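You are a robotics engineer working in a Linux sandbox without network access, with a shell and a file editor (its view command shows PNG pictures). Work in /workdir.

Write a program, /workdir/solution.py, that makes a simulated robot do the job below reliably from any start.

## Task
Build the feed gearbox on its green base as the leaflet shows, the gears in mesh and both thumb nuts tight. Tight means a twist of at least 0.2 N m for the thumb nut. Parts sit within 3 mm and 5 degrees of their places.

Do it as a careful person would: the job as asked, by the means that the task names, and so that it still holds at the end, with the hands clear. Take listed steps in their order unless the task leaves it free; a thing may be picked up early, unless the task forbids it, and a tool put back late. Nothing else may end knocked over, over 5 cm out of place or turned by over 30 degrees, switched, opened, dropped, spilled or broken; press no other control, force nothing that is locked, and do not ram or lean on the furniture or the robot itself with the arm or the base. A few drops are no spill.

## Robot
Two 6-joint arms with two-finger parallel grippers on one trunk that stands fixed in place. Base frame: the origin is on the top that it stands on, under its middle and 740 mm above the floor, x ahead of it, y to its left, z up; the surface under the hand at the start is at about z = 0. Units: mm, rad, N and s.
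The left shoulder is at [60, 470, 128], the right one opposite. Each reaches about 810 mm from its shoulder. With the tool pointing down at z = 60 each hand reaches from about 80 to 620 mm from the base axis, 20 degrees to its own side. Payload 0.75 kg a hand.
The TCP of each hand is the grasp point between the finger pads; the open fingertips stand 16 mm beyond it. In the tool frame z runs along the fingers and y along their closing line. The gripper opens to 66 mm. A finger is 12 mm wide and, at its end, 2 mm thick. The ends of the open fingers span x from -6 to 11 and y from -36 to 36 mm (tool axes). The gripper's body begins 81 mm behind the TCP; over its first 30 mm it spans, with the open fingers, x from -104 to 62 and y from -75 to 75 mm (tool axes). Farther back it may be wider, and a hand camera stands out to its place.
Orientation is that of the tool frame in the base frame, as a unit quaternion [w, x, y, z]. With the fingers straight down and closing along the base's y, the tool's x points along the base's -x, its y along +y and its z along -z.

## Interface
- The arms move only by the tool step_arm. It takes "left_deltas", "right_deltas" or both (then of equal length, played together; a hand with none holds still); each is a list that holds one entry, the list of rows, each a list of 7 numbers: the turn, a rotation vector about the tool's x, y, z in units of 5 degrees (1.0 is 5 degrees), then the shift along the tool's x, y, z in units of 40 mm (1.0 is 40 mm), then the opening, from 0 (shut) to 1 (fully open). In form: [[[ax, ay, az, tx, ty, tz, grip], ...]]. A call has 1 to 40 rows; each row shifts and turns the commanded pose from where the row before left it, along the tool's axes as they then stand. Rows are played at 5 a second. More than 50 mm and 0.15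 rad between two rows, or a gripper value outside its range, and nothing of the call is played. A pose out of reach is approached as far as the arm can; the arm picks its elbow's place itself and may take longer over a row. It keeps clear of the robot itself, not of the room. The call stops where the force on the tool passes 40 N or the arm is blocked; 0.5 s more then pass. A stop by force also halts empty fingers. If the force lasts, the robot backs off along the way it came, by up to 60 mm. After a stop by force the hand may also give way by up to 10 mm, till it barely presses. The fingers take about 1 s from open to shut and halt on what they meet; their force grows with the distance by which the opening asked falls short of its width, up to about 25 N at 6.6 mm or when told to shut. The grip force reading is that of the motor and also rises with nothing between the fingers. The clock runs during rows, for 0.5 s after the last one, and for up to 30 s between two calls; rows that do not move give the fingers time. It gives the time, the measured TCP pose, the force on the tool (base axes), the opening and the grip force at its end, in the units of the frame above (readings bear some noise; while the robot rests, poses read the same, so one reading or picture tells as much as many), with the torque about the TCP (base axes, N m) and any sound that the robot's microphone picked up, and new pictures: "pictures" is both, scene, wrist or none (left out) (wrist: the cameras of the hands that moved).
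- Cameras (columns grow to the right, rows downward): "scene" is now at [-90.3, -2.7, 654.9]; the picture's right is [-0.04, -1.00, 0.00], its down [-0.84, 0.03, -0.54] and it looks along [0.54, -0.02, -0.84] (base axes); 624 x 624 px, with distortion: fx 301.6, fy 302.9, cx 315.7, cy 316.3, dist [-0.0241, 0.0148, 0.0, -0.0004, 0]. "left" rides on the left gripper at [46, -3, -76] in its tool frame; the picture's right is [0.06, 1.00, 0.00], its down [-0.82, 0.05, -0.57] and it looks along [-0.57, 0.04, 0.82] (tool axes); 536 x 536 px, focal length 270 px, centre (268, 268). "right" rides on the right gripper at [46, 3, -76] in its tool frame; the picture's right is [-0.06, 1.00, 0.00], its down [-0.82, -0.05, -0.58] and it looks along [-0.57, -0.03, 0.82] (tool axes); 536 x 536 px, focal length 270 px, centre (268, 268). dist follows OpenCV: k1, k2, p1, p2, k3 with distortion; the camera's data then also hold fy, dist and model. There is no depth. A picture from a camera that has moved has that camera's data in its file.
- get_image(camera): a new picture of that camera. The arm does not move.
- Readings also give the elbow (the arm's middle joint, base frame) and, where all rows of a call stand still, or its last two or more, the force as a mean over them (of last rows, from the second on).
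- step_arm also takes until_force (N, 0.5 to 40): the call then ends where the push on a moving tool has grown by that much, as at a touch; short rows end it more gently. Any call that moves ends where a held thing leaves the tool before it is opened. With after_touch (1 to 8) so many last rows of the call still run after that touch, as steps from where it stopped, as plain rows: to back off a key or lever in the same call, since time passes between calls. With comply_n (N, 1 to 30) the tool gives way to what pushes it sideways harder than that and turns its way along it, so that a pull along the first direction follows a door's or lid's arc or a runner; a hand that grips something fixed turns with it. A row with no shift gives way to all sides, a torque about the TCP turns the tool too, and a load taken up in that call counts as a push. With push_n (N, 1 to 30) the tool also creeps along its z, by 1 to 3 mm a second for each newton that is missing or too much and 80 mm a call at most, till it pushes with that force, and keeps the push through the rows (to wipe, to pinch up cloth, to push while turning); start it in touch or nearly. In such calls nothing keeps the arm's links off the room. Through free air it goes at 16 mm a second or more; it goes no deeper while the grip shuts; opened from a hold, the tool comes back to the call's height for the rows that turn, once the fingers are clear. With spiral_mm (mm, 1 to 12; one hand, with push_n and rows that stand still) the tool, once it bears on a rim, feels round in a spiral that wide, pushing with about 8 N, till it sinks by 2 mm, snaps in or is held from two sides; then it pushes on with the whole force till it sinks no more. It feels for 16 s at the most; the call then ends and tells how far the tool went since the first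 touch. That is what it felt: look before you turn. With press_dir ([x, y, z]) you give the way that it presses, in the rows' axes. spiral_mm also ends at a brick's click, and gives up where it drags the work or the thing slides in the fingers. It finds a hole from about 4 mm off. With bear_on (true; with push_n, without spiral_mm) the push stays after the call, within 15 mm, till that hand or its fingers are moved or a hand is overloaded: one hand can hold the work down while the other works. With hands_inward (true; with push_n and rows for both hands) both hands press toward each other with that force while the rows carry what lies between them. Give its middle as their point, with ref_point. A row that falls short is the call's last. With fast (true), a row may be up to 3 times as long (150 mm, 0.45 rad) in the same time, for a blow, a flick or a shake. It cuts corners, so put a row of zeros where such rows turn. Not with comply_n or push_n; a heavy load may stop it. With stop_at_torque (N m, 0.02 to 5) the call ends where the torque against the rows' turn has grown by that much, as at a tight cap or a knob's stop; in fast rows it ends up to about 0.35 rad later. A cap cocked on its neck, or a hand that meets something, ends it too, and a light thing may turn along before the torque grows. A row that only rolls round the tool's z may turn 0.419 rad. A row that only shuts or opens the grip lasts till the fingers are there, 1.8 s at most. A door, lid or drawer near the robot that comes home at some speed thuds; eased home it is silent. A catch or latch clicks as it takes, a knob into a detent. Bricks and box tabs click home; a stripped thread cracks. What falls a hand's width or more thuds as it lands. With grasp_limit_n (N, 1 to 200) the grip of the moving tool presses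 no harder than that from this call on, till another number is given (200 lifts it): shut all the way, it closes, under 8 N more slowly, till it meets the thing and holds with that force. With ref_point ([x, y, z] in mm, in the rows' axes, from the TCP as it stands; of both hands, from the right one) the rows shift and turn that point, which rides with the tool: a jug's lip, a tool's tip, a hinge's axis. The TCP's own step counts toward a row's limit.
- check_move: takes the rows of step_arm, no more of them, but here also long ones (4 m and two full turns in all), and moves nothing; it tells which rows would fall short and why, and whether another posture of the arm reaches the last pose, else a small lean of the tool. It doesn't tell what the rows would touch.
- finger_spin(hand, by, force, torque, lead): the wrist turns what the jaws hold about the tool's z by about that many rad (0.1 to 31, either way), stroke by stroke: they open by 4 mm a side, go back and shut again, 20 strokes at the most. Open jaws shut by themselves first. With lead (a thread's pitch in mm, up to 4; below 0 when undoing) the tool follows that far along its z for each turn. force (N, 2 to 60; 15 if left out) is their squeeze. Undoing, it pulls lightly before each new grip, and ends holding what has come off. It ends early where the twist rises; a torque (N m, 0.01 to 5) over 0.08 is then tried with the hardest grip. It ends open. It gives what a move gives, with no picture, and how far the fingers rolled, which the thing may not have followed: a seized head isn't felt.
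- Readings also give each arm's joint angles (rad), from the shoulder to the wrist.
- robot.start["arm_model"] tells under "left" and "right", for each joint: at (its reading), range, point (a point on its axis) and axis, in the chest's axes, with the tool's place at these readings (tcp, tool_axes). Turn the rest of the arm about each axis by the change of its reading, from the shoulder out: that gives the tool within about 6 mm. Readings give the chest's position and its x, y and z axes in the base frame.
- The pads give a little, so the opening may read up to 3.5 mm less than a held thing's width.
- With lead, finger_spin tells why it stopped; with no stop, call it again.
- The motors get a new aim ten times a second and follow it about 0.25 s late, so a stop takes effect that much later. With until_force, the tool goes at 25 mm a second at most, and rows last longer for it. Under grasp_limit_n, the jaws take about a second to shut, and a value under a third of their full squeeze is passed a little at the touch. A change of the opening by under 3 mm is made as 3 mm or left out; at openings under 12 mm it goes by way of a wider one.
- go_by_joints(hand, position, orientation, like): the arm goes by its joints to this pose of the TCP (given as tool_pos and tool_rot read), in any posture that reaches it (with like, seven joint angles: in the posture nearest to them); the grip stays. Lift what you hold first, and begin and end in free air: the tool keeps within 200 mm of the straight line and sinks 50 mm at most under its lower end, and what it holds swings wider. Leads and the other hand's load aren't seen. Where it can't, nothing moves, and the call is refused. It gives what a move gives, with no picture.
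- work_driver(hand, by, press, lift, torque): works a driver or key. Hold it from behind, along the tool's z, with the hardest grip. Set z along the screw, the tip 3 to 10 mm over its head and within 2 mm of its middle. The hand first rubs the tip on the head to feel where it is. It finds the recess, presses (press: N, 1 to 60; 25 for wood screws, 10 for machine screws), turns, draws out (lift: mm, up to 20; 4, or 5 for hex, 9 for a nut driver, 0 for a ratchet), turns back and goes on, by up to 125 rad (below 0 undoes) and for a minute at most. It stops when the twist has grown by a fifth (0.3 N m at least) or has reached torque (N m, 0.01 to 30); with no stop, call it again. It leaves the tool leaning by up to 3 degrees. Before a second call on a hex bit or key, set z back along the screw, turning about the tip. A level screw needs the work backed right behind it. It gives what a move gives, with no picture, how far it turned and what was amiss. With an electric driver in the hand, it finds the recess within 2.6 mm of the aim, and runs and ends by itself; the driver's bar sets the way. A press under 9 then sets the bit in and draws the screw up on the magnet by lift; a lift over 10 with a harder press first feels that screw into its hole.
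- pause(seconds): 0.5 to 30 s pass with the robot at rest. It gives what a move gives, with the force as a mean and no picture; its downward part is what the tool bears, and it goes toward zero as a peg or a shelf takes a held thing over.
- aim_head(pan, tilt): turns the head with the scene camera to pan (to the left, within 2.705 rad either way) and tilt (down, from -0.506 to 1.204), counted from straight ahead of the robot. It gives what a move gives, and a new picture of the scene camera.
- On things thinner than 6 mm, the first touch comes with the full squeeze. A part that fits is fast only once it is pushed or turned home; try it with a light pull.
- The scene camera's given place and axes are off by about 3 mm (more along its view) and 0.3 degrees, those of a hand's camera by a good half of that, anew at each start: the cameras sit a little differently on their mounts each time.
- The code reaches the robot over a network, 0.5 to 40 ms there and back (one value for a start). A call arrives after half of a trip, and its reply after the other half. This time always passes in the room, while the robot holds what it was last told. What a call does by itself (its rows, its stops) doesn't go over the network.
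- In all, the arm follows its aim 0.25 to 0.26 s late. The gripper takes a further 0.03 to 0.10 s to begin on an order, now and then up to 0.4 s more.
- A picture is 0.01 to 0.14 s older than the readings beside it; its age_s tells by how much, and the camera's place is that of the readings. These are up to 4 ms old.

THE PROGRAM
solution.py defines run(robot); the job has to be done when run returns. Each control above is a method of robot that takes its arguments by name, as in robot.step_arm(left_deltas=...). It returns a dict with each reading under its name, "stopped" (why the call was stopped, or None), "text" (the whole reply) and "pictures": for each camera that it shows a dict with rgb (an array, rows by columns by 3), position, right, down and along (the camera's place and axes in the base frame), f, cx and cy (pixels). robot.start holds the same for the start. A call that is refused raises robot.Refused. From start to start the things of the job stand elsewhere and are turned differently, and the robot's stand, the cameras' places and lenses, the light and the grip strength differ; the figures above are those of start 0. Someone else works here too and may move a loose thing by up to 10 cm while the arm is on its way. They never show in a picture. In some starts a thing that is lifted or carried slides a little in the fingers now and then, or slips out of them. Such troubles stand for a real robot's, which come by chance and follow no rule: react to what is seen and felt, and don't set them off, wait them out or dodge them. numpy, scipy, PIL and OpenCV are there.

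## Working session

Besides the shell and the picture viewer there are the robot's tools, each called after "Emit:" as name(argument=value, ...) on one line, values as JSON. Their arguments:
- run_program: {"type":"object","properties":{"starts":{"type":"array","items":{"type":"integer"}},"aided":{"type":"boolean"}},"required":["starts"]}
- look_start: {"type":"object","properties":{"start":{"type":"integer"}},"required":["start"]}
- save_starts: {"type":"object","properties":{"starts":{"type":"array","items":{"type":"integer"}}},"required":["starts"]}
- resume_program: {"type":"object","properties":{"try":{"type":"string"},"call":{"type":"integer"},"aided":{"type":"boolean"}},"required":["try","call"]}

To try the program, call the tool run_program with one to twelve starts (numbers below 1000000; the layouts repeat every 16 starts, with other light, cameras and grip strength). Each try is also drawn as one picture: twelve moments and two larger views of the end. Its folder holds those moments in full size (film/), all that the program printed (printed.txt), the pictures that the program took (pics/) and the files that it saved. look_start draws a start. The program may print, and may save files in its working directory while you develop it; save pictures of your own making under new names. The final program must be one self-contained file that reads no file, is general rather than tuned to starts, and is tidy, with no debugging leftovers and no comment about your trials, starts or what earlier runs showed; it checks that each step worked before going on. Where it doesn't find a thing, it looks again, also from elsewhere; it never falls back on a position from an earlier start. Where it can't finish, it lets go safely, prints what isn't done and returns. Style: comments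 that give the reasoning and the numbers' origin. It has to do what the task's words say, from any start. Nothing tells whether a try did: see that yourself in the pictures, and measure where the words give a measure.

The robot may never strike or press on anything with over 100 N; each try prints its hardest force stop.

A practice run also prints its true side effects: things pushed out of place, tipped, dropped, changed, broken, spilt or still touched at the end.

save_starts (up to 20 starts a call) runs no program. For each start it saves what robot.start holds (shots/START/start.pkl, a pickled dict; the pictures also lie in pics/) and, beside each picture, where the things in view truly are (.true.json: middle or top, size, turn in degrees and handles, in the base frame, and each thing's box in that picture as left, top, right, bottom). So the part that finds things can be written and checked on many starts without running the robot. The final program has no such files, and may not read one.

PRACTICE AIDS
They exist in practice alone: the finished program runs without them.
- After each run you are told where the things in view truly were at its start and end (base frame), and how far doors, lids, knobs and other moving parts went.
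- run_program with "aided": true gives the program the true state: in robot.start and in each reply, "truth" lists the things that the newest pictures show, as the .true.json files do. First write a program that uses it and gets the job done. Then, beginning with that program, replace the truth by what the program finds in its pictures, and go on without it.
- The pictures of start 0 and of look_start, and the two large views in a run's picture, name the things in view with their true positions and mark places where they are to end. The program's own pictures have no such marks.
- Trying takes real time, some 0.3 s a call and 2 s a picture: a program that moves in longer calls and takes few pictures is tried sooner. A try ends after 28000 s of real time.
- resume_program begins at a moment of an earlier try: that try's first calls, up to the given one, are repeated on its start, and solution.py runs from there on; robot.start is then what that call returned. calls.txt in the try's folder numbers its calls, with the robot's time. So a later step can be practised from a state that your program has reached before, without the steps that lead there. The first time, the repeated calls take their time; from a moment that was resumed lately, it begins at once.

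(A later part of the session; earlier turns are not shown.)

```bash
cd /workdir; cat src/p3_parts.py src/p4_arm.py
```

```text
# The holes for the shafts lie one centre distance apart, which is the sum of the pitch radii
# (26 + 14 mm) and 0.3 mm of backlash; the posts stand farther out on the same line.
HOLE_PITCH, POST_PITCH = 40.3, 92.0
BASE_TOP, POST_TOP, STUD_TOP = 22.0, 49.4, 69.0
BORE = 6.3
REST_TOP, RACK_TOP, BOARD_TOP = 20.0, 20.0, 10.0
# The rack holds the shafts in one row, 16 mm deep, and the bushes stand in another.
SLOT_FLOOR = RACK_TOP - 16
SLOTS = [(kind, (x, y, z)) for kind, y, z in [("shaft", 32, SLOT_FLOOR), ("bush", -32, RACK_TOP)]
         for x in (-56, 0, 56)]
LABEL = np.array([[x, -39.0, BASE_TOP] for x in (-20, 0, 20)])


def base_shape():
    shape = Shape().outline(109.7, 44.75, 10.3, BASE_TOP).box(110, 45, 0, BASE_TOP)
    for x in (-HOLE_PITCH, 0, HOLE_PITCH):
        shape.ring(BORE, BASE_TOP, x, step=1.2)
    for x in (-POST_PITCH, POST_PITCH):
        shape.cylinder(8.9, BASE_TOP, POST_TOP, x).barrel(3.8, POST_TOP, STUD_TOP - 1, x).ring(2.8, STUD_TOP, x)
    for y in (-43.2, -35.1):
        shape.line([-34.3, y, BASE_TOP], [34.3, y, BASE_TOP])
    return shape


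def plate_shape():
    shape = Shape().outline(107, 17.7, 6.6, 10).box(107, 18, 0, 10)
    for x, radius in [(-POST_PITCH, 4.3), (-HOLE_PITCH, 9), (0, 9), (HOLE_PITCH, 9), (POST_PITCH, 4.3)]:
        shape.ring(radius, 10, x, step=1.2)
    return shape


def leaflet_shape():
    """A card 420 mm wide and 265 mm high that leans back from its front edge on the x axis."""
    shape = Shape().line([-210, 0, 1], [210, 0, 1], 8)
    for x in (-210, 210):
        shape.line([x, 0, 1], [x, 100, 197], 8)
    for bottom in range(0, 265, 25):
        front = 0.51 * (bottom + 25)
        shape.box(210, (195 - front) / 2, bottom, min(bottom + 25, 270), y=(195 + front) / 2)
    return shape


SHAPES = {
    "base": base_shape(),
    "plate": plate_shape(),
    "shaft": Shape().barrel(6, 0, 66.8).ring(4.8, 68, step=0.8).ring(6, 66.8, step=1.0).ring(6, 1.8, step=1.0),
    "double gear": Shape(26).wheel(26, 0, 12, np.pi / 26).wheel(14, 14, 26).bore(BORE, 26),
    "pinion": Shape(14).wheel(14, 0, 12).barrel(10, 12, 26).ring(10, 26).bore(BORE, 26),
    "output gear": Shape(26).wheel(26, 0, 12, np.pi / 26).bore(BORE, 12),
    "collar": Shape().cylinder(9.6, 0, 14).bore(BORE, 14),
    "bush": Shape().cylinder(11.55, 10, 20).cylinder(8.5, 0, 10).bore(BORE, 20),
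    "nut": Shape().cylinder(13.35, 5.5, 17).cylinder(8, 0, 5.5).bore(4.25, 17),
    "rack": Shape().outline(85, 60, 4, 20).box(85, 60, 0, 20),
    "board": Shape().outline(105, 75, 4, 10).box(105, 75, 0, 10),
    "rest": Shape().box(80, 28, 0, 20),
    "leaflet": leaflet_shape(),
    "pole": Shape().barrel(58, 0, 45).barrel(45, 45, 130, -5).barrel(40, 130, 260, -35).barrel(40, 260, 400, -65),
    "foot": Shape().barrel(108, 0, 20).barrel(70, 20, 170).box(90, 70, 0, 70, x=-110),
}

# The angles from upright at which a part that has fallen can come to rest, by its outline and
# its centre of mass. Shaft and collar are the same either way up; the flat parts stay flat.
TUMBLES = {"shaft": [90], "collar": [90], "bush": [73, 90, 180], "nut": [46, 90, 180], "pinion": [90, 113]}
LYING_SHAFT = Shape().barrel(6, 0, 68).ring(5.4, 68).ring(5.4, 0)      # its bare outline
END_FOR_END = pose(68 * UP, turn([0, np.pi, 0]))


def resting(kind, place, lean=0.0, bearing=0.0):
    """The pose of a part that rests with its middle over a place, its top leaning toward the bearing."""
    axes = turn(bearing * UP) @ turn([0, lean, 0])
    corners = SHAPES[kind].corners()
    middle = axes @ (corners[:, 2].max() / 2 * UP)
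    return pose(np.subtract(place, [middle[0], middle[1], (corners @ axes[2]).min()]), axes)


# ======================================================================================
# The hand, in the tool frame. A finger's points give y from the face of its pad outward;
# they were measured in the hand camera's pictures, the body is that of the data sheet.
# ======================================================================================

FULL_GAP = 66.0
TIP = np.array([2.5, 0.0, 16.0])    # the middle between the fingertips
FINGER_EDGES = np.array([[(5.5, -0.06, 16), (-1, -0.06, 16)], [(-2.71, 0.26, 12.6), (-21.73, 5.58, -39.4)],
                         [(9.09, 2.54, 12.6), (16.19, 20.14, -24.4)]])
FINGER_OUTLINE = np.array([(7.5, 2, 16), (7.5, 0, 16), (-2, 0, 16), (-22, 5.6, -40), (-30, 7.5, -62),
                           (-30, 90, -62), (30, 60, -50), (16.2, 20.1, -24.4)])


def both_fingers(points, gap):
    return [(points + [0, gap / 2, 0]) * [1, side, 1] for side in (1, -1)]


def finger_shape(gap):
    shape = Shape()
    for start, end in np.vstack(both_fingers(FINGER_EDGES, gap)):
        shape.line(start, end, 1.5)
    return shape


def hand_points(gap):
    """Points on the fingers, the body with its camera and the wrist, and the room each needs:
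    little at the fingertips, which are set with care, and more where the points lie wide apart."""
    finger = [(x, y, 16 - h) for h in (0, 5, 11, 18, 27, 38, 52, 66, 82)
              for x in np.linspace(-3 - 0.36 * h, 8 + 0.3 * h, 3 + h // 30) for y in (0.09 * h, 2 + 0.48 * h)]
    body = [(x, y, z) for x in np.linspace(-104, 62, 9) for y in np.linspace(-75, 75, 7) for z in (-81, -111)
            if z == -81 or abs(y) == 75 or x in (-104, 62)]
    camera = [(x, y, -68) for x in (40, 66) for y in (-20, 0, 20)]
    wrist = [(55 * np.cos(a), 55 * np.sin(a), z) for a in np.arange(8) * np.pi / 4 for z in (-150, -190, -235)]
    points = np.vstack(both_fingers(np.array(finger), gap) + [body, camera, wrist])
    return points, np.interp(points[:, 2], [-68, -50, 16], [8, 3, 1])


# ======================================================================================
# An arm: where it truly is for what it reads, and how to bring it to a true pose.
# ======================================================================================

JOINTS = [0, 1, 3, 4, 5, 6]         # the readings list a seventh joint that never moves


class Arm:
    # Errors that are calibrated, with their expected sizes: the joints' zeros (rad), their
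    # bending under gravity (rad per N m), the foot's place and the camera's mount (mm, rad).
    ZEROS, BENDS, FOOT, MOUNT = np.s_[:6], np.s_[6:12], np.s_[12:15], np.s_[15:]
    SIZES = np.r_[[2.5 * DEG] * 6, [0.003] * 6, 5, 5, 1.5, [2.0] * 3, [0.2 * DEG] * 3]

    def __init__(self, robot, side):
        self.robot, self.side = robot, side
        model, chest = robot.start["arm_model"][side], np.array(robot.start["chest position"])
        self.zero = np.array(model["at"])[JOINTS]
        self.limits = np.array(model["range"])[JOINTS].T
        self.origins = np.array(model["point"])[JOINTS] + chest
        self.axes = unit(np.array(model["axis"])[JOINTS])
        self.rest = pose(model["tcp"] + chest, square_axes(np.transpose(model["tool_axes"])))
        self.shoulder = self.origins[1]
        # What a radian of turn about the tool's z does to the joints: the arms are mirror images.
        self.roll = np.r_[np.zeros(5), np.sign(self.axes[5] @ self.rest[:3, 2])]
        self.mount = pose([46, -3 if side == "left" else 3, -76],
                          (inverse(self.rest) @ View(robot.start["pictures"][side]).camera)[:3, :3])
        self.usual, self.sizes = np.zeros(len(self.SIZES)), self.SIZES.copy()
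        self.errors = self.usual.copy()
        self.sightings = []
        self.opening = FULL_GAP
        self.slack = self.lead = self.aim = np.zeros(6)
        # The thing in the fingers, and its pose in the tool frame: as last seen, and as it was taken.
        self.part = self.hold = self.first_hold = None
        self.lost = None    # a part that has slipped out and is not looked for yet, and where it did
        self.note(robot.start)
        self.guess_command()

    # ---------------------------------------------------------------- kinematics

    def chain(self, angles):
        """Tool poses, and the joints' origins and axes, for one set of angles or many."""
        turns = np.asarray(angles) - self.zero
        frame = np.broadcast_to(np.eye(4), turns.shape[:-1] + (4, 4))
        origins, axes = [], []
        for k, (origin, axis) in enumerate(zip(self.origins, self.axes)):
            origins.append(frame[..., :3, :3] @ origin + frame[..., :3, 3])
            axes.append(frame[..., :3, :3] @ axis)
            twist = np.zeros((4, 4))
            twist[:3, :3], twist[:3, 3] = np.cross(np.eye(3), axis), np.cross(origin, axis)
            angle = turns[..., k, None, None]
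            frame = frame @ (np.eye(4) + np.sin(angle) * twist + (1 - np.cos(angle)) * (twist @ twist))
        return frame @ self.rest, np.stack(origins, -2), np.stack(axes, -2)

    def jacobian(self, angles):
        tool, origins, axes = self.chain(angles)
        return tool, np.concatenate([np.cross(axes, tool[..., None, :3, 3] - origins), axes], -1).swapaxes(-1, -2)

    def solve(self, targets, guess=None):
        """Joint angles for tool poses, elbow up, and whether they get there."""
        if guess is None:
            # Waist toward the target, a middle reach, and the roll that gives the target's yaw.
            waist = self.bearing(targets[..., :3, 3]) - self.bearing(self.rest[:3, 3])
            yaw = np.arctan2(-targets[..., 0, 1], targets[..., 1, 1])
            guess = np.tile([0, 0.4, 1.2, 0, 1.4, 0], waist.shape + (1,))
            guess[..., 0] = self.zero[0] + waist * self.axes[0, 2]
            guess[..., 5] = wrap(self.zero[5] + (yaw - waist) * self.axes[5, 2])
        angles = np.array(np.broadcast_to(guess, targets.shape[:-2] + (6,)))
        scale = np.array([1, 1, 1, 200, 200, 200])
        for _ in range(20):
            tool, slopes = self.jacobian(angles)
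            spin = np.cross(tool[..., :3, :3], targets[..., :3, :3], axis=-2).sum(-1) / 2
            miss = np.concatenate([targets[..., :3, 3] - tool[..., :3, 3], spin], -1) * scale
            if np.abs(miss).max() < 0.005:
                break
            slopes = (slopes * scale[:, None]).swapaxes(-1, -2)
            step = np.linalg.solve(slopes @ slopes.swapaxes(-1, -2) + 25 * np.eye(6), slopes @ miss[..., None])[..., 0]
            angles += step / np.maximum(np.abs(step).max(-1, keepdims=True) / 0.4, 1)
        return angles, np.abs(miss).max(-1) < 0.5

    def bearing(self, points):
        return np.arctan2(points[..., 1] - self.shoulder[1], points[..., 0] - self.shoulder[0])

    def loads(self, angles):
        """Gravity's torque on each joint (N m), from rough masses at elbow, wrist and hand."""
        tool, origins, axes = self.chain(angles)
        hand = tool[..., :3, 3] - 100 * tool[..., :3, 2]
        torque = np.zeros(np.shape(angles))
        for place, newtons, joints in [(origins[..., 2, :], 8, 2), (origins[..., 4, :], 7, 4), (hand, 8, 6)]:
            torque[..., :joints] -= newtons / 1000 * np.cross(axes, place[..., None, :] - origins)[..., :joints, 2]
        return torque

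    # ---------------------------------------------------------------- calibration

    def true_tool(self, angles, errors=None):
        errors = self.errors if errors is None else errors
        tool = self.chain(angles + errors[self.ZEROS] + errors[self.BENDS] * self.loads(angles))[0]
        tool[..., :3, 3] += errors[self.FOOT]
        return tool

    def true_mount(self, errors=None):
        return changed(self.mount, (self.errors if errors is None else errors)[self.MOUNT])

    def angles_for(self, targets, guess=None):
        """What the joints have to read for the tool to be truly at these poses."""
        targets = np.array(targets)
        targets[..., :3, 3] -= self.errors[self.FOOT]
        angles, reached = self.solve(targets, guess)
        return angles - self.errors[self.ZEROS] - self.errors[self.BENDS] * self.loads(angles), reached

    @property
    def tool(self):
        return self.true_tool(self.angles)

    def learn(self, view, sighting, frame, doubt):
        """Refits the errors, with a new sighting of a thing whose pose is known within `doubt`."""
        lever = np.eye(6)
        lever[:3, 3:] = np.cross(np.eye(3), view.camera[:3, 3] - sighting.pose[:3, 3])
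        # Play in the gears leaves about 0.4 mm and 0.1 degrees that no calibration explains.
        covariance = np.linalg.inv(sighting.weight + 1e-3 * np.eye(6)) + doubt + lever @ spread(0.4, 0.1) @ lever.T
        self.sightings.append((self.angles, inverse(view.camera) @ sighting.pose, frame,
                               np.linalg.inv(np.linalg.cholesky(covariance))))
        self.refit()

    def refit(self):
        angles, seen, known, whiten = (np.array(column) for column in zip(*self.sightings))

        def misfit(scaled):
            errors = self.usual + scaled * self.sizes
            found = self.true_tool(angles, errors) @ self.true_mount(errors) @ seen
            miss = np.c_[found[:, :3, 3] - known[:, :3, 3],
                         turn_vector(found[:, :3, :3] @ known[:, :3, :3].swapaxes(1, 2))]
            return np.r_[scaled, (whiten @ miss[..., None]).ravel()]

        start = (self.errors - self.usual) / self.sizes
        self.errors = self.usual + self.sizes * least_squares(misfit, start, loss="soft_l1", f_scale=3).x

    def set_mount(self, change):
        self.usual[self.MOUNT], self.sizes[self.MOUNT] = change, np.r_[[0.4] * 3, [0.15 * DEG] * 3]
        self.refit()

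    def check_mount(self, view):
        """Where this picture of the open fingers puts the camera in the tool frame."""
        fingers = View(view.picture, self.mount)
        found = fingers.fit(finger_shape(self.gap), np.eye(4), spread(2.0, 0.17), pivot=self.mount[:3, 3],
                            reaches=(8, 6, 4, 3, 2, 1.5))
        return change_between(self.mount, inverse(found.pose) @ self.mount), found.score

    # ---------------------------------------------------------------- moving

    def note(self, reply):
        self.reply = reply
        w, x, y, z = reply[self.side + "_tool_rot"]
        read = pose(reply[self.side + "_tool_pos"], Rotation.from_quat([x, y, z, w]).as_matrix())
        # The pose is read more finely than the joints, so the angles are worked back from it.
        self.angles = self.solve(read, np.array(reply[self.side + "_joint angles"])[JOINTS])[0]
        self.gap = reply[self.side + "_finger_gap"]
        return reply

    def guess_command(self):
        """After a stop or a push the commanded pose is not told: it lies above the reading by
        the sag of the soft joints, which is 2 mrad for each N m of gravity."""
        self.command = self.chain(self.angles - 0.002 * self.loads(self.angles) + self.slack)[0]

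    def play(self, commands, **options):
        """Sends commanded poses as rows, 40 to a call, until they are done or stopped."""
        for first in range(0, len(commands), 40):
            rows = []
            for command in commands[first:first + 40]:
                step = inverse(self.command) @ command
                rows.append([*(turn_vector(step[:3, :3]) / (5 * DEG)).tolist(), *(step[:3, 3] / 40).tolist(),
                             float(self.opening / FULL_GAP)])
                self.command = command
            last = first + 40 >= len(commands)
            call = options if last else {k: v for k, v in options.items() if k != "pictures"}
            reply = self.note(self.robot.step_arm(**{self.side + "_deltas": [rows]}, **call))
            if reply["stopped"] or "push_n" in options:
                self.guess_command()
            if self.part and self.gap < GRIPS[self.part.kind][0] - 6:
                self.lost, self.part = (self.part, self.tool[:3, 3]), None
                raise Trouble("it slipped out of the fingers")
            if reply["stopped"]:
                if options.keys() & {"until_force", "stop_at_torque", "push_n"}:
                    break
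                raise Trouble(f"the {self.side} arm was {reply['stopped']}")
        return reply

    def grip(self, opening, **options):
        self.opening = min(opening, FULL_GAP)
        return self.play([self.command], **options)

    def dead_band(self, angles):
        """How far each joint's command has to lead it to overcome its friction (rad)."""
        reach = np.hypot(*(self.chain(angles)[0][:2, 3] - self.shoulder[:2]))
        return np.array([4.5, 1.5 + 0.019 * reach, 7.5, 2, 2, 4]) / 1000

    def settle(self):
        """Takes the present readings as the aim, and what the command leads them by as the sag."""
        self.aim = self.angles
        self.lead = self.solve(self.command, self.angles)[0] - self.angles - self.slack

    def follow(self, path, rest=1, touching=False, **options):
        """Moves the joints through these readings. The command keeps its lead against gravity,
        and crosses a joint's dead band where that joint turns back. A hand that is touching
        something goes on from its last aim, so that its push does not build up from call to call."""
        if not touching:
            self.settle()
        commands = []
        for angles in path:
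            band = self.dead_band(angles)
            self.slack = np.clip(self.slack + 15 * (angles - self.aim), -band, band)
            commands.append(self.chain(angles + self.lead + self.slack)[0])
            self.aim = angles
        return self.play(self.in_steps(commands) + commands[-1:] * rest, **options)

    def in_steps(self, commands):
        """Divides what is too long for a row (50 mm, 0.15 rad)."""
        result = [self.command]
        for command in commands:
            start, change = result[-1], change_between(result[-1], command)
            count = int(max(np.linalg.norm(change[:3]) / 48, np.linalg.norm(change[3:]) / 0.145)) + 1
            result += [changed(start, change * (k + 1) / count) for k in range(count)]
        return result[1:]

    def line(self, target, step=25.0, start=None):
        """Readings along a straight line to a true pose, `step` mm a row."""
        start = self.angles if start is None else start
        first = self.true_tool(start)
        change = change_between(first, target)
        count = int(max(np.linalg.norm(change[:3]), 300 * np.linalg.norm(change[3:])) / step) + 1
        return self.angles_for([changed(first, change * (k + 1) / count) for k in range(count)], start)[0]

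    def lift(self, height, **options):
        """Straight up, or where the arm would have to stretch for that, drawing in as it rises."""
        inward = unit((self.shoulder - self.tool[:3, 3]) * [1, 1, 0])
        for share in (0, 0.3, 0.7):
            target = shifted(self.tool, height * (UP + share * inward))
            if self.angles_for(target, self.angles)[1]:
                return self.follow(self.line(target, 8), **options)

    def miss(self, target, point=TIP):
        """The change that would bring the tool to a true pose, at this point of the tool."""
        return change_between(self.tool, target, carry(self.tool, point))

    def come_down(self, target, heights, point=TIP, within=1.0, **options):
        """Lowers the tool onto a true pose by way of these heights. The joints keep turning the
        same way, so that each step takes out what friction left over from the one before."""
        for height in heights:
            self.follow(self.line(shifted(target, height * UP), 8), **options)
        for _ in range(4):
            miss = self.miss(target, point)
            if np.hypot(*miss[:2]) < within and abs(miss[2]) < 1.5 * within:
                break
            # Each move lands with a fresh scatter of its own, so a full correction would overshoot.
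            self.follow(self.line(changed(self.tool, 0.75 * miss, carry(self.tool, point)), 8), **options)

    def arc(self, start, end):
        """Readings for a sweep by the joints, with the height changing evenly."""
        first, last = self.true_tool(start), self.true_tool(end)
        count = int(max(np.linalg.norm(last[:3, 3] - first[:3, 3]) / 36, np.abs(end - start).max() / 0.125)) + 1
        share = np.arange(1, count + 1) / count
        angles = start + share[:, None] * (end - start)
        tools = self.true_tool(angles)
        tools[:, 2, 3] = first[2, 3] + share * (last[2, 3] - first[2, 3])
        level, reached = self.angles_for(tools, angles)
        return np.where(reached[:, None], level, angles)

    def look(self):
        """The hand camera's picture, taken with the last move if there is one."""
        picture = (self.reply.get("pictures") or {}).get(self.side)
        if picture is None or self.reply is self.robot.start:
            picture = self.robot.get_image(camera=self.side)["pictures"][self.side]
        view = View(picture, self.true_mount())
        blind = np.zeros(view.blind.shape, np.uint8)
        cv2.fillPoly(blind, [view.project(outline).astype(np.int32)
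                             for outline in both_fingers(FINGER_OUTLINE, self.gap)], 1)
        view.blind = cv2.dilate(blind, np.ones((7, 7), np.uint8)) > 0
        view.camera = self.tool @ view.camera
        return view
```

```bash
cd /workdir; cat src/p5_room.py src/p6_survey.py src/p7_bench.py
```

```text
# ======================================================================================
# The room that the hands move in: what stands where, and routes that keep clear of it.
# ======================================================================================

# The least height of the TCP on a detour and its greatest distance from the shoulder, in mm.
DETOURS = [(0, 900), (120, 900), (160, 900), (160, 520), (210, 450), (210, 330), (280, 330)]
# How far a detour's ends are moved ahead and toward the shoulder, to get round the head's pole.
SIDESTEPS = [(0, 0), (50, 0), (0, 60), (110, 0), (60, 60)]


class Thing:
    def __init__(self, kind, frame, kinds=None):
        self.become(kind, frame, kinds)

    def become(self, kind, frame, kinds=None):
        self.kind, self.pose, self.shape = kind, frame, SHAPES[kind]
        self.kinds = kinds or (kind,)       # what it may be, as long as no hand camera has seen it
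        self.size = np.linalg.norm(self.shape.corners(), axis=1).max()

    @property
    def middle(self):
        return carry(self.pose, self.shape.corners()[:, 2].max() / 2 * UP)

    @property
    def tumbled(self):
        return lean_of(self.pose) > 38 * DEG


def clearance(things, points):
    """Distance of each point from the nearest thing or the table, up to 40 mm."""
    flat = points.reshape(-1, 3)
    nearest = np.minimum(flat[:, 2], 40.0)
    for thing in things:
        close = ((flat - thing.pose[:3, 3]) ** 2).sum(1) < (thing.size + 40) ** 2
        if close.any():
            nearest[close] = np.minimum(nearest[close], thing.shape.distance(carry(inverse(thing.pose), flat[close])))
    return nearest.reshape(points.shape[:-1])


def room_for_hand(things, tools, gap, load=None):
    """The least room to spare (mm) for the hand, and the points of its load, at each tool pose."""
    points, needs = hand_points(gap)
    if load is not None:
        points, needs = np.vstack([points, load]), np.r_[needs, np.ones(len(load))]
    return (clearance(things, points @ tools[..., :3, :3].swapaxes(-1, -2) + tools[..., None, :3, 3]) - needs).min(-1)


def within_reach(arm, tools):
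    """Readings for these true poses, and whether they keep off the joints' limits, the
    stretched elbow and the straight wrist, where the arm can't be steered."""
    angles, reached = arm.angles_for(tools)
    inside = ((angles > arm.limits[0] + 0.15) & (angles < arm.limits[1] - 0.15)).all(-1)
    return angles, reached & inside & (angles[..., 2] > 0.45) & (angles[..., 4] > 0.3)


def route(arm, things, goal):
    """Readings that lead to the goal's: straight across if that is clear by 15 mm (or by what
    the ends have), else by way of points higher up, nearer to the shoulder or farther from the pole."""
    both = np.array([arm.angles, goal])
    ends, gap = arm.true_tool(both), max(arm.gap, arm.opening)
    load = carry(arm.hold, arm.part.shape.corners()) if arm.part else None
    spare = room_for_hand(things, ends, gap, load)
    best = np.inf, None
    for (ahead, inward), (height, farthest) in itertools.product(SIDESTEPS, DETOURS):
        vias = ends.copy()
        vias[:, 0, 3] += ahead
        outward = (vias[:, :3, 3] - arm.shoulder) * [1, 1, 0]
        reach = np.linalg.norm(outward, axis=1, keepdims=True)
        vias[:, :3, 3] -= unit(outward) * np.maximum(reach - farthest, inward * (reach > 280))
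        vias[:, 2, 3] = np.maximum(vias[:, 2, 3], height)
        (first, last), reached = arm.angles_for(vias, both)
        if not reached.all():
            continue
        legs = [leg for leg in [(arm.angles, first), (first, last), (last, goal)] if np.abs(leg[1] - leg[0]).max() > 3e-3]
        path = np.vstack([arm.arc(*leg) for leg in legs] or [goal])
        tools = arm.true_tool(np.vstack([path, (path + np.vstack([arm.angles, path[:-1]])) / 2]))
        away = np.linalg.norm(tools[:, None, :3, 3] - ends[:, :3, 3], axis=2)
        lack = (np.minimum((spare + 0.2 * away).min(1) - 2, 15) - room_for_hand(things, tools, gap, load)).max()
        best = min(best, (lack, path), key=lambda option: option[0])
        if lack <= 0:
            break
    if best[0] > 8:
        raise Trouble(f"the {arm.side} hand has no clear way")
    return best[1]


class Trouble(Exception):
    """Something that a step could not overcome."""


def first_of(options, complaint):
    for option in options:
        return option
    raise Trouble(complaint)


# ======================================================================================
# The survey: the head camera's picture, redrawn as a chart of the table from above.
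# It tells where things are within about 5 mm; the hand cameras then identify and measure.
# ======================================================================================

class Chart:
    CELL, LEVEL = 2.0, 12.0                 # mm a cell; the height at which it is true to scale
    CORNER, CELLS = np.array([-60.0, -560.0]), (560, 350)   # the area that the hands reach

    def __init__(self, view):
        self.view = view
        cells = np.stack(np.meshgrid(np.arange(self.CELLS[1]), np.arange(self.CELLS[0])), -1)
        logs = np.log(cv2.GaussianBlur(view.rgb, (0, 0), 0.7) + 6)
        # The palest seventh of the picture is the white wall and the leaflet: that sets white.
        logs -= np.median(logs[logs.min(2) > np.percentile(logs.min(2), 85)], 0)
        red, green, blue = cv2.split(view.sample(logs, view.project(self.place(cells))))
        # Against white, the table reads about 0.22 red, 0.4 yellow and -0.4 bright; the pale
        # boards 0.1, 0.2 and -0.1; steel and paper 0 and 0; the base -0.33 red.
        self.red, self.yellow, self.bright = red - green, green - blue, green
        self.free = np.uint8(view.shows(view.project(self.place(cells))))

    def place(self, cells):
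        flat = self.CORNER + self.CELL * np.asarray(cells)
        return np.concatenate([flat, np.full(flat.shape[:-1] + (1,), self.LEVEL)], -1)

    def cell(self, points):
        """The cells in which points of any height appear."""
        return (self.view.on_level(self.view.project(points), self.LEVEL)[..., :2] - self.CORNER) / self.CELL

    def raised(self, cell, height):
        return self.view.on_level(self.view.project(self.place(cell)), height)

    def strike(self, thing):
        """Takes what a known thing covers out of the search."""
        cells = self.cell(carry(thing.pose, thing.shape.corners()))
        hull = cv2.convexHull(np.clip(cells, -2000, 2000).astype(np.int32))
        cv2.polylines(cv2.fillConvexPoly(self.free, hull, 0), [hull], True, 0, 5)

    def best_box(self, feature, length, width, height, yaws, sides=(0, 1, 2, 3)):
        """The rectangle whose inside outdoes the strips along these sides by most: (contrast, pose)."""
        feature = cv2.resize(np.where(self.free, feature, np.median(feature)).astype(np.float32), None,
                             fx=0.5, fy=0.5, interpolation=cv2.INTER_AREA)
        long, wide, strip, best = round(length / 4), round(width / 4), 3, (-np.inf, None)
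        for yaw in yaws:
            matrix = cv2.getRotationMatrix2D((feature.shape[1] / 2, feature.shape[0] / 2), yaw / DEG, 1)
            matrix[:, 2] += 170 - np.array(feature.shape[::-1]) / 2
            turned = cv2.warpAffine(feature, matrix, (340, 340), borderValue=float(np.median(feature)))
            ends, flanks = cv2.blur(turned, (strip, wide)), cv2.blur(turned, (long, strip))
            strips = [np.roll(flanks, (wide + strip) // 2 + 1, 0), np.roll(ends, (long + strip) // 2 + 1, 1),
                      np.roll(ends, -((long + strip) // 2 + 1), 1), np.roll(flanks, -((wide + strip) // 2 + 1), 0)]
            strips = np.array([strips[side] for side in sides])
            contrast = cv2.blur(turned, (long, wide)) - (strips.max(0) + strips.mean(0)) / 2
            y, x = np.unravel_index(contrast.argmax(), contrast.shape)
            if contrast[y, x] > best[0]:
                cell = 2 * cv2.invertAffineTransform(matrix) @ [x, y, 1] + 0.5
                best = contrast[y, x], upright(self.raised(cell, height) * [1, 1, 0], yaw)
        return best

    def spots(self, feature, radius, least):
        """Cells at which a disc of this radius outdoes its surround, as (contrast, cell), best first."""
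        distance = np.hypot(*np.mgrid[-22:23, -22:23]) * self.CELL
        disc, ring = distance < radius, (distance > radius + 5) & (distance < radius + 13)
        contrast = cv2.filter2D(np.float32(feature * self.free), -1, disc / disc.sum() - ring / ring.sum())
        peaks = np.argwhere((contrast == ndimage.maximum_filter(contrast, int(radius) + 3)) & (contrast > least))
        return sorted(((contrast[y, x], np.array([x, y])) for y, x in peaks), key=lambda spot: -spot[0])

    def ground(self, layer):
        """What the table would read without the small parts: its median over 110 mm."""
        usual = np.median(layer[self.free > 0])
        levels = np.uint8(ramp(np.where(self.free, layer, usual), -2, 1) * 255)
        return np.maximum(cv2.medianBlur(levels, 55) / 85 - 2, usual - 0.1)

    def find_large(self, kind):
        """The rough pose of the base, the leaflet, the plate, the rack or the board, or None."""
        neutral = ramp(np.abs(self.red) + np.abs(self.yellow), 0.3, 0.08) * ramp(self.bright, -0.9, -0.6)
        pale = np.clip(self.bright - self.yellow - self.red, -1.1, -0.25)
        half_turn = np.arange(-180, 0, 4) * DEG
        search, least = {
            "base": ((ramp(self.red, 0, -0.2), 220, 90, 15, half_turn), 0.4),
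            "leaflet": ((neutral, 420, 24, 0, np.arange(-140, -38, 3) * DEG, (0, 1, 2)), 0.3),
            "plate": ((neutral, 214, 40, 27, half_turn), 0.35),
            "board": ((pale, 210, 150, 10, half_turn), 0.2),
            "rack": ((pale, 170, 120, 18, half_turn), 0.15)}[kind]
        contrast, frame = self.best_box(*search)
        if contrast < least:
            return None
        return frame @ pose([0, -12 * (kind == "leaflet"), REST_TOP * (kind == "plate")])

    def measure(self, kind, rough, others=()):
        return self.view.locate(SHAPES[kind], spun(rough, [-2 * DEG, 0, 2 * DEG]),
                                spread([6, 6, 0.1], [0.05, 0.05, 3]), 12, others, (2, 1.5, 1.5))

    def yellowest(self, points):
        cells = np.clip(self.cell(points).astype(int), 0, np.array(self.CELLS[::-1]) - 1)
        return ndimage.maximum_filter(cv2.blur(self.yellow, (3, 3)), 7)[cells[:, 1], cells[:, 0]].mean()

    def find_small(self):
        """Spots that may be small parts, as (the kinds that it may be, likeliest first; cell)."""
        red, yellow, bright = (layer - self.ground(layer) for layer in (self.red, self.yellow, self.bright))
        steel = np.maximum(ramp(self.yellow + self.red, 0.16, 0.06), ramp(bright, -0.4, -0.8))
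        found = []
        for kinds, feature, radius, least in [
                (("collar",), ramp(red - np.maximum(yellow, 0) / 2, 0.05, 0.25), 9, 0.3),
                (("pinion", "bush"), ramp(yellow, 0.1, 0.45), 12, 0.25),
                (("output gear", "double gear"), steel, 26, 0.6),
                (("nut", "shaft"), steel, 12, 0.4)]:
            for _, cell in self.spots(feature, radius, least):
                if all(np.linalg.norm(cell - other) * self.CELL > (34 if "gear" in names[0] else 20)
                       for names, other in found):
                    found.append((kinds, cell))
        # Of the two large wheels the double gear is the brighter, though glare can deceive.
        wheels = [k for k, (kinds, _) in enumerate(found) if "gear" in kinds[0]]
        shine = cv2.blur(self.bright, (17, 17))
        if wheels:
            brightest = max(wheels, key=lambda k: shine[tuple(found[k][1][::-1])])
            found[brightest] = found[brightest][0][::-1], found[brightest][1]
        return found

    def changes(self, earlier):
        """Cells at which something small has come or gone since an earlier chart, the clearest first."""
        steps = [self.red - earlier.red, self.yellow - earlier.yellow, (self.bright - earlier.bright) / 2]
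        change = sum(np.abs(cv2.blur(step - np.median(step), (3, 3))) for step in steps)
        return [cell for _, cell in self.spots(np.minimum(change, 0.5), 11, 0.08)]


def ramp(values, zero, one):
    return np.clip((values - zero) / (one - zero), 0, 1)


# ======================================================================================
# The bench: both arms, and all that is known about the things on the table.
# ======================================================================================

class Bench:
    def __init__(self, robot):
        self.robot = robot
        self.arms = [Arm(robot, "left"), Arm(robot, "right")]
        self.robot_parts = [Thing("pole", pose())] + [Thing("foot", pose(arm.shoulder * [1, 1, 0])) for arm in self.arms]
        self.large = {}         # base, leaflet, rack, board, the plate and its rest
        self.loose = []         # small parts that are not built in
        self.fitted = []        # parts on the base
        self.slots = list(SLOTS)    # places in the rack that no hand camera has looked at yet
        self.identified = []    # loose parts that a hand camera has seen
        self.dismissed = []     # spots at which it saw none
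        self.suspects = []      # where a part that has fallen may be
        self.fallen = {}        # the kinds of which one has fallen, and where
        self.failed_grips = []
        self.chart = None

    @property
    def base(self):
        return self.large["base"]

    def things(self, *without):
        everything = self.robot_parts + list(self.large.values()) + self.loose + self.fitted
        return [thing for thing in everything if thing not in without]

    def near(self, point, *without):
        """The things about a point that may hide edges, as (shape, pose)."""
        return [(thing.shape, thing.pose) for thing in self.things(*without, *self.robot_parts)
                if np.linalg.norm(thing.pose[:3, 3] - point) < 140]

    def nearest_arm(self, point):
        return min(self.arms, key=lambda arm: np.linalg.norm(arm.shoulder - point))

    def travel(self, arm, target, **options):
        goal, reached = arm.angles_for(target)
        if not reached:
            raise Trouble(f"the {arm.side} hand can't reach its goal")
        arm.follow(route(arm, self.things(), goal), **options)

    def park(self, arm):
        """Folds the arm ahead of its own foot, clear of the other arm and the head camera's view."""
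        berth, here = (pose(arm.shoulder * [1, 1, 0] + 230 * heading(bearing) + 215 * UP, hand_axes(bearing))
                       for bearing in (0.0, arm.bearing(arm.tool[:3, 3])))
        if np.linalg.norm(arm.tool[:3, 3] - berth[:3, 3]) > 60:
            # Before the first survey nothing is known, so the hand draws in before it swings.
            for target in [berth] if self.large else [here, berth]:
                self.travel(arm, target)

    # ---------------------------------------------------------------- the survey

    def survey(self, pan=0.0, tilt=1.0):
        """Looks over the whole table and renews what is known about everything not built in."""
        for arm in self.arms:
            self.park(arm)
        chart = Chart(View(self.robot.aim_head(pan=pan, tilt=tilt)["pictures"]["scene"]))
        for thing in self.robot_parts:
            chart.strike(thing)
        for arm in self.arms:
            if arm.lost:
                self.suspect(chart, *arm.lost)
            arm.lost = None
        self.chart = chart
        taken = [part.kind for part in self.fitted + [arm.part for arm in self.arms] if part]
        for kind in ("leaflet", "base", "plate"):
            if kind not in taken:
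                self.renew(chart, kind)
            if kind in self.large:
                chart.strike(self.large[kind])
        if "plate" in self.large and "rest" not in self.large:
            self.large["rest"] = Thing("rest", self.large["plate"].pose @ pose([0, 0, -REST_TOP]))
        bare = chart.free.copy()
        for kind in ("board", "rack"):
            self.renew(chart, kind)
            if kind in self.large:
                chart.strike(self.large[kind])
        chart.free = bare
        rack = self.large.get("rack")
        self.loose = self.identified + [Thing(kind, rack.pose @ pose(place)) for kind, place in self.slots if rack]
        for thing in self.loose + self.fitted:
            chart.strike(thing)
        spotted = [self.interpret(chart, kinds, cell) for kinds, cell in chart.find_small()]
        self.loose += [thing for thing in spotted if not self.was_dismissed(thing.middle)]

    def was_dismissed(self, point):
        return any(np.linalg.norm(point - spot) < 12 for spot in self.dismissed)

    def suspect(self, chart, part, point):
        """Lists where a part may have come to rest that slipped out at this point: where it was
        taken from, wherever the table has changed since, and under the point."""
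        changed_spots = [self.interpret(chart, (part.kind,), cell) for cell in chart.changes(self.chart)]
        self.suspects = [part] + [thing for thing in changed_spots if np.linalg.norm(thing.middle - part.middle) > 20
                                  and np.linalg.norm((thing.middle - point)[:2]) < 250][:4]
        self.suspects.append(Thing(part.kind, pose([*point[:2], self.support(point)])))
        self.fallen[part.kind] = point * [1, 1, 0]
        trace("suspects", None, (), [t.pose[:3, 3].astype(int).tolist() for t in self.suspects])

    def renew(self, chart, kind):
        """Keeps a large thing's pose while its edges are still there, else searches for it."""
        known = self.large.get(kind)
        hiding = [(thing.shape, thing.pose) for thing in self.fitted]
        if known:
            check = chart.measure(kind, known.pose, hiding)
            if check.score > 0.6 * known.score:
                if np.linalg.norm((check.pose - known.pose)[:2, 3]) > 6:
                    self.move(known, check.pose)
                return
        rough = chart.find_large(kind)
        if rough is None:
            return
        sighting = chart.measure(kind, rough)
        either = spun(sighting.pose, [0, np.pi])
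        # The base's yellow label and the rack's brass bushes tell which way round they stand.
        marks = {"base": LABEL, "rack": [place for name, place in SLOTS if name == "bush"]}.get(kind)
        if known or marks is None:
            frame = min(either, key=lambda f: abs(wrap(yaw_of(f) - yaw_of(known.pose if known else rough))))
        else:
            frame = max(either, key=lambda f: chart.yellowest(carry(f, marks)))
        if not known:
            self.large[kind] = Thing(kind, frame)
            self.large[kind].score = sighting.score
        elif sighting.score > check.score + 0.1:
            self.move(known, frame)

    def move(self, thing, frame):
        """Notes a thing's new pose. The base is not fixed to the table; what is built on it goes along."""
        change = frame @ inverse(thing.pose)
        for moved in [thing] + self.fitted * (thing.kind == "base"):
            moved.pose = change @ moved.pose
            moved.pose[:3, :3] = square_axes(moved.pose[:3, :3])

    def interpret(self, chart, kinds, cell):
        """The thing that a spot of the chart stands for. No part's visible middle is over 15 mm high."""
        middle = min(SHAPES[kinds[0]].corners()[:, 2].max() * 0.6, 15)
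        level = self.support(chart.raised(cell, middle + 5), 8)
        return Thing(kinds[0], pose(chart.raised(cell, level + middle) - middle * UP), kinds)

    def support(self, point, margin=0.0):
        """The height of what a small part at this point would stand on."""
        for kind, top in [("base", BASE_TOP), ("rack", RACK_TOP), ("rest", REST_TOP), ("board", BOARD_TOP)]:
            if kind in self.large:
                thing = self.large[kind]
                if thing.shape.distance(carry(inverse(thing.pose), [[point[0], point[1], top / 2]]))[0] < margin:
                    return top
        return 0.0

    # ---------------------------------------------------------------- calibration

    def calibrate(self, arm, wanted=6):
        """The readings are off by degrees, mostly through the joints' zeros. Pictures of the
        base from postures as unlike as possible tell those errors; the fingers tell the mount's."""
        centre = carry(self.base.pose, [0, 0, BASE_TOP])
        mounts, taken = [], []
        for _ in range(2 * wanted):
            # The first pictures are taken from afar, where the errors can't make the hand touch.
            far = len(arm.sightings) < 2
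            tools = np.array([aimed(arm, centre, arm.bearing(centre) + yaw * DEG, tilt * DEG, distance)
                              for yaw in range(-120, 121, 15) for tilt in (-15, 0, 15, 30)
                              for distance in ([320, 360] if far else [230, 270])])
            angles, good = within_reach(arm, tools)
            good &= room_for_hand(self.things(), tools, FULL_GAP) > (30 if far else 20)
            # The fingers hide least of the base where it lies across the picture.
            merit = np.abs(tools[:, :3, 1] @ self.base.pose[:3, 0]) * (2 if far else 0.3)
            if taken:
                merit += np.linalg.norm((angles[:, None] - taken) * [1, 2, 2, 1, 1, 0.5], axis=2).min(1)
            choice = np.where(good, merit, -1).argmax()
            if not good[choice]:
                break
            self.travel(arm, tools[choice], pictures="wrist")
            taken.append(angles[choice])
            view = arm.look()
            change, score = arm.check_mount(view)
            mounts += [change] if score > 0.5 else []
            starts = [self.base.pose, Chart(view).find_large("base")]
            sighting = clearest(view.fit(self.base.shape, upright(start[:3, 3] + lift * UP, self.base_yaw(start)),
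                                         spread(40, 8), reaches=(12, 9, 6, 4, 3, 2, 1.5, 1.5))
                                for start in starts if start is not None for lift in (-12, 0, 12))
            trace(f"calibrate {arm.side}", view, [(self.base.shape, sighting.pose)], sighting.score,
                  change_between(self.base.pose, sighting.pose) * [1, 1, 1, 57, 57, 57], change[:3], score)
            if sighting.score > 0.55:
                arm.learn(view, sighting, self.base.pose, spread(0.1, 0.02))
            if len(arm.sightings) == wanted:
                break
        if len(arm.sightings) < 3 or not mounts:
            raise Trouble(f"the {arm.side} hand's camera could not make out the base")
        arm.set_mount(np.median(mounts, 0))
        self.park(arm)

    def base_yaw(self, frame):
        return yaw_of(self.base.pose) + wrap(yaw_of(frame) - yaw_of(self.base.pose), np.pi)


def aimed(arm, point, yaw, tilt, distance):
    """A tool pose whose camera sees the point at this distance, in the strip of its picture
    that the fingers leave free, which lies 12 degrees from the tool's axis."""
    axes = hand_axes(yaw, tilt)
    return pose(point - axes @ (arm.mount[:3, 3] + distance * np.array([-np.sin(0.21), 0, np.cos(0.21)])), axes)
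```

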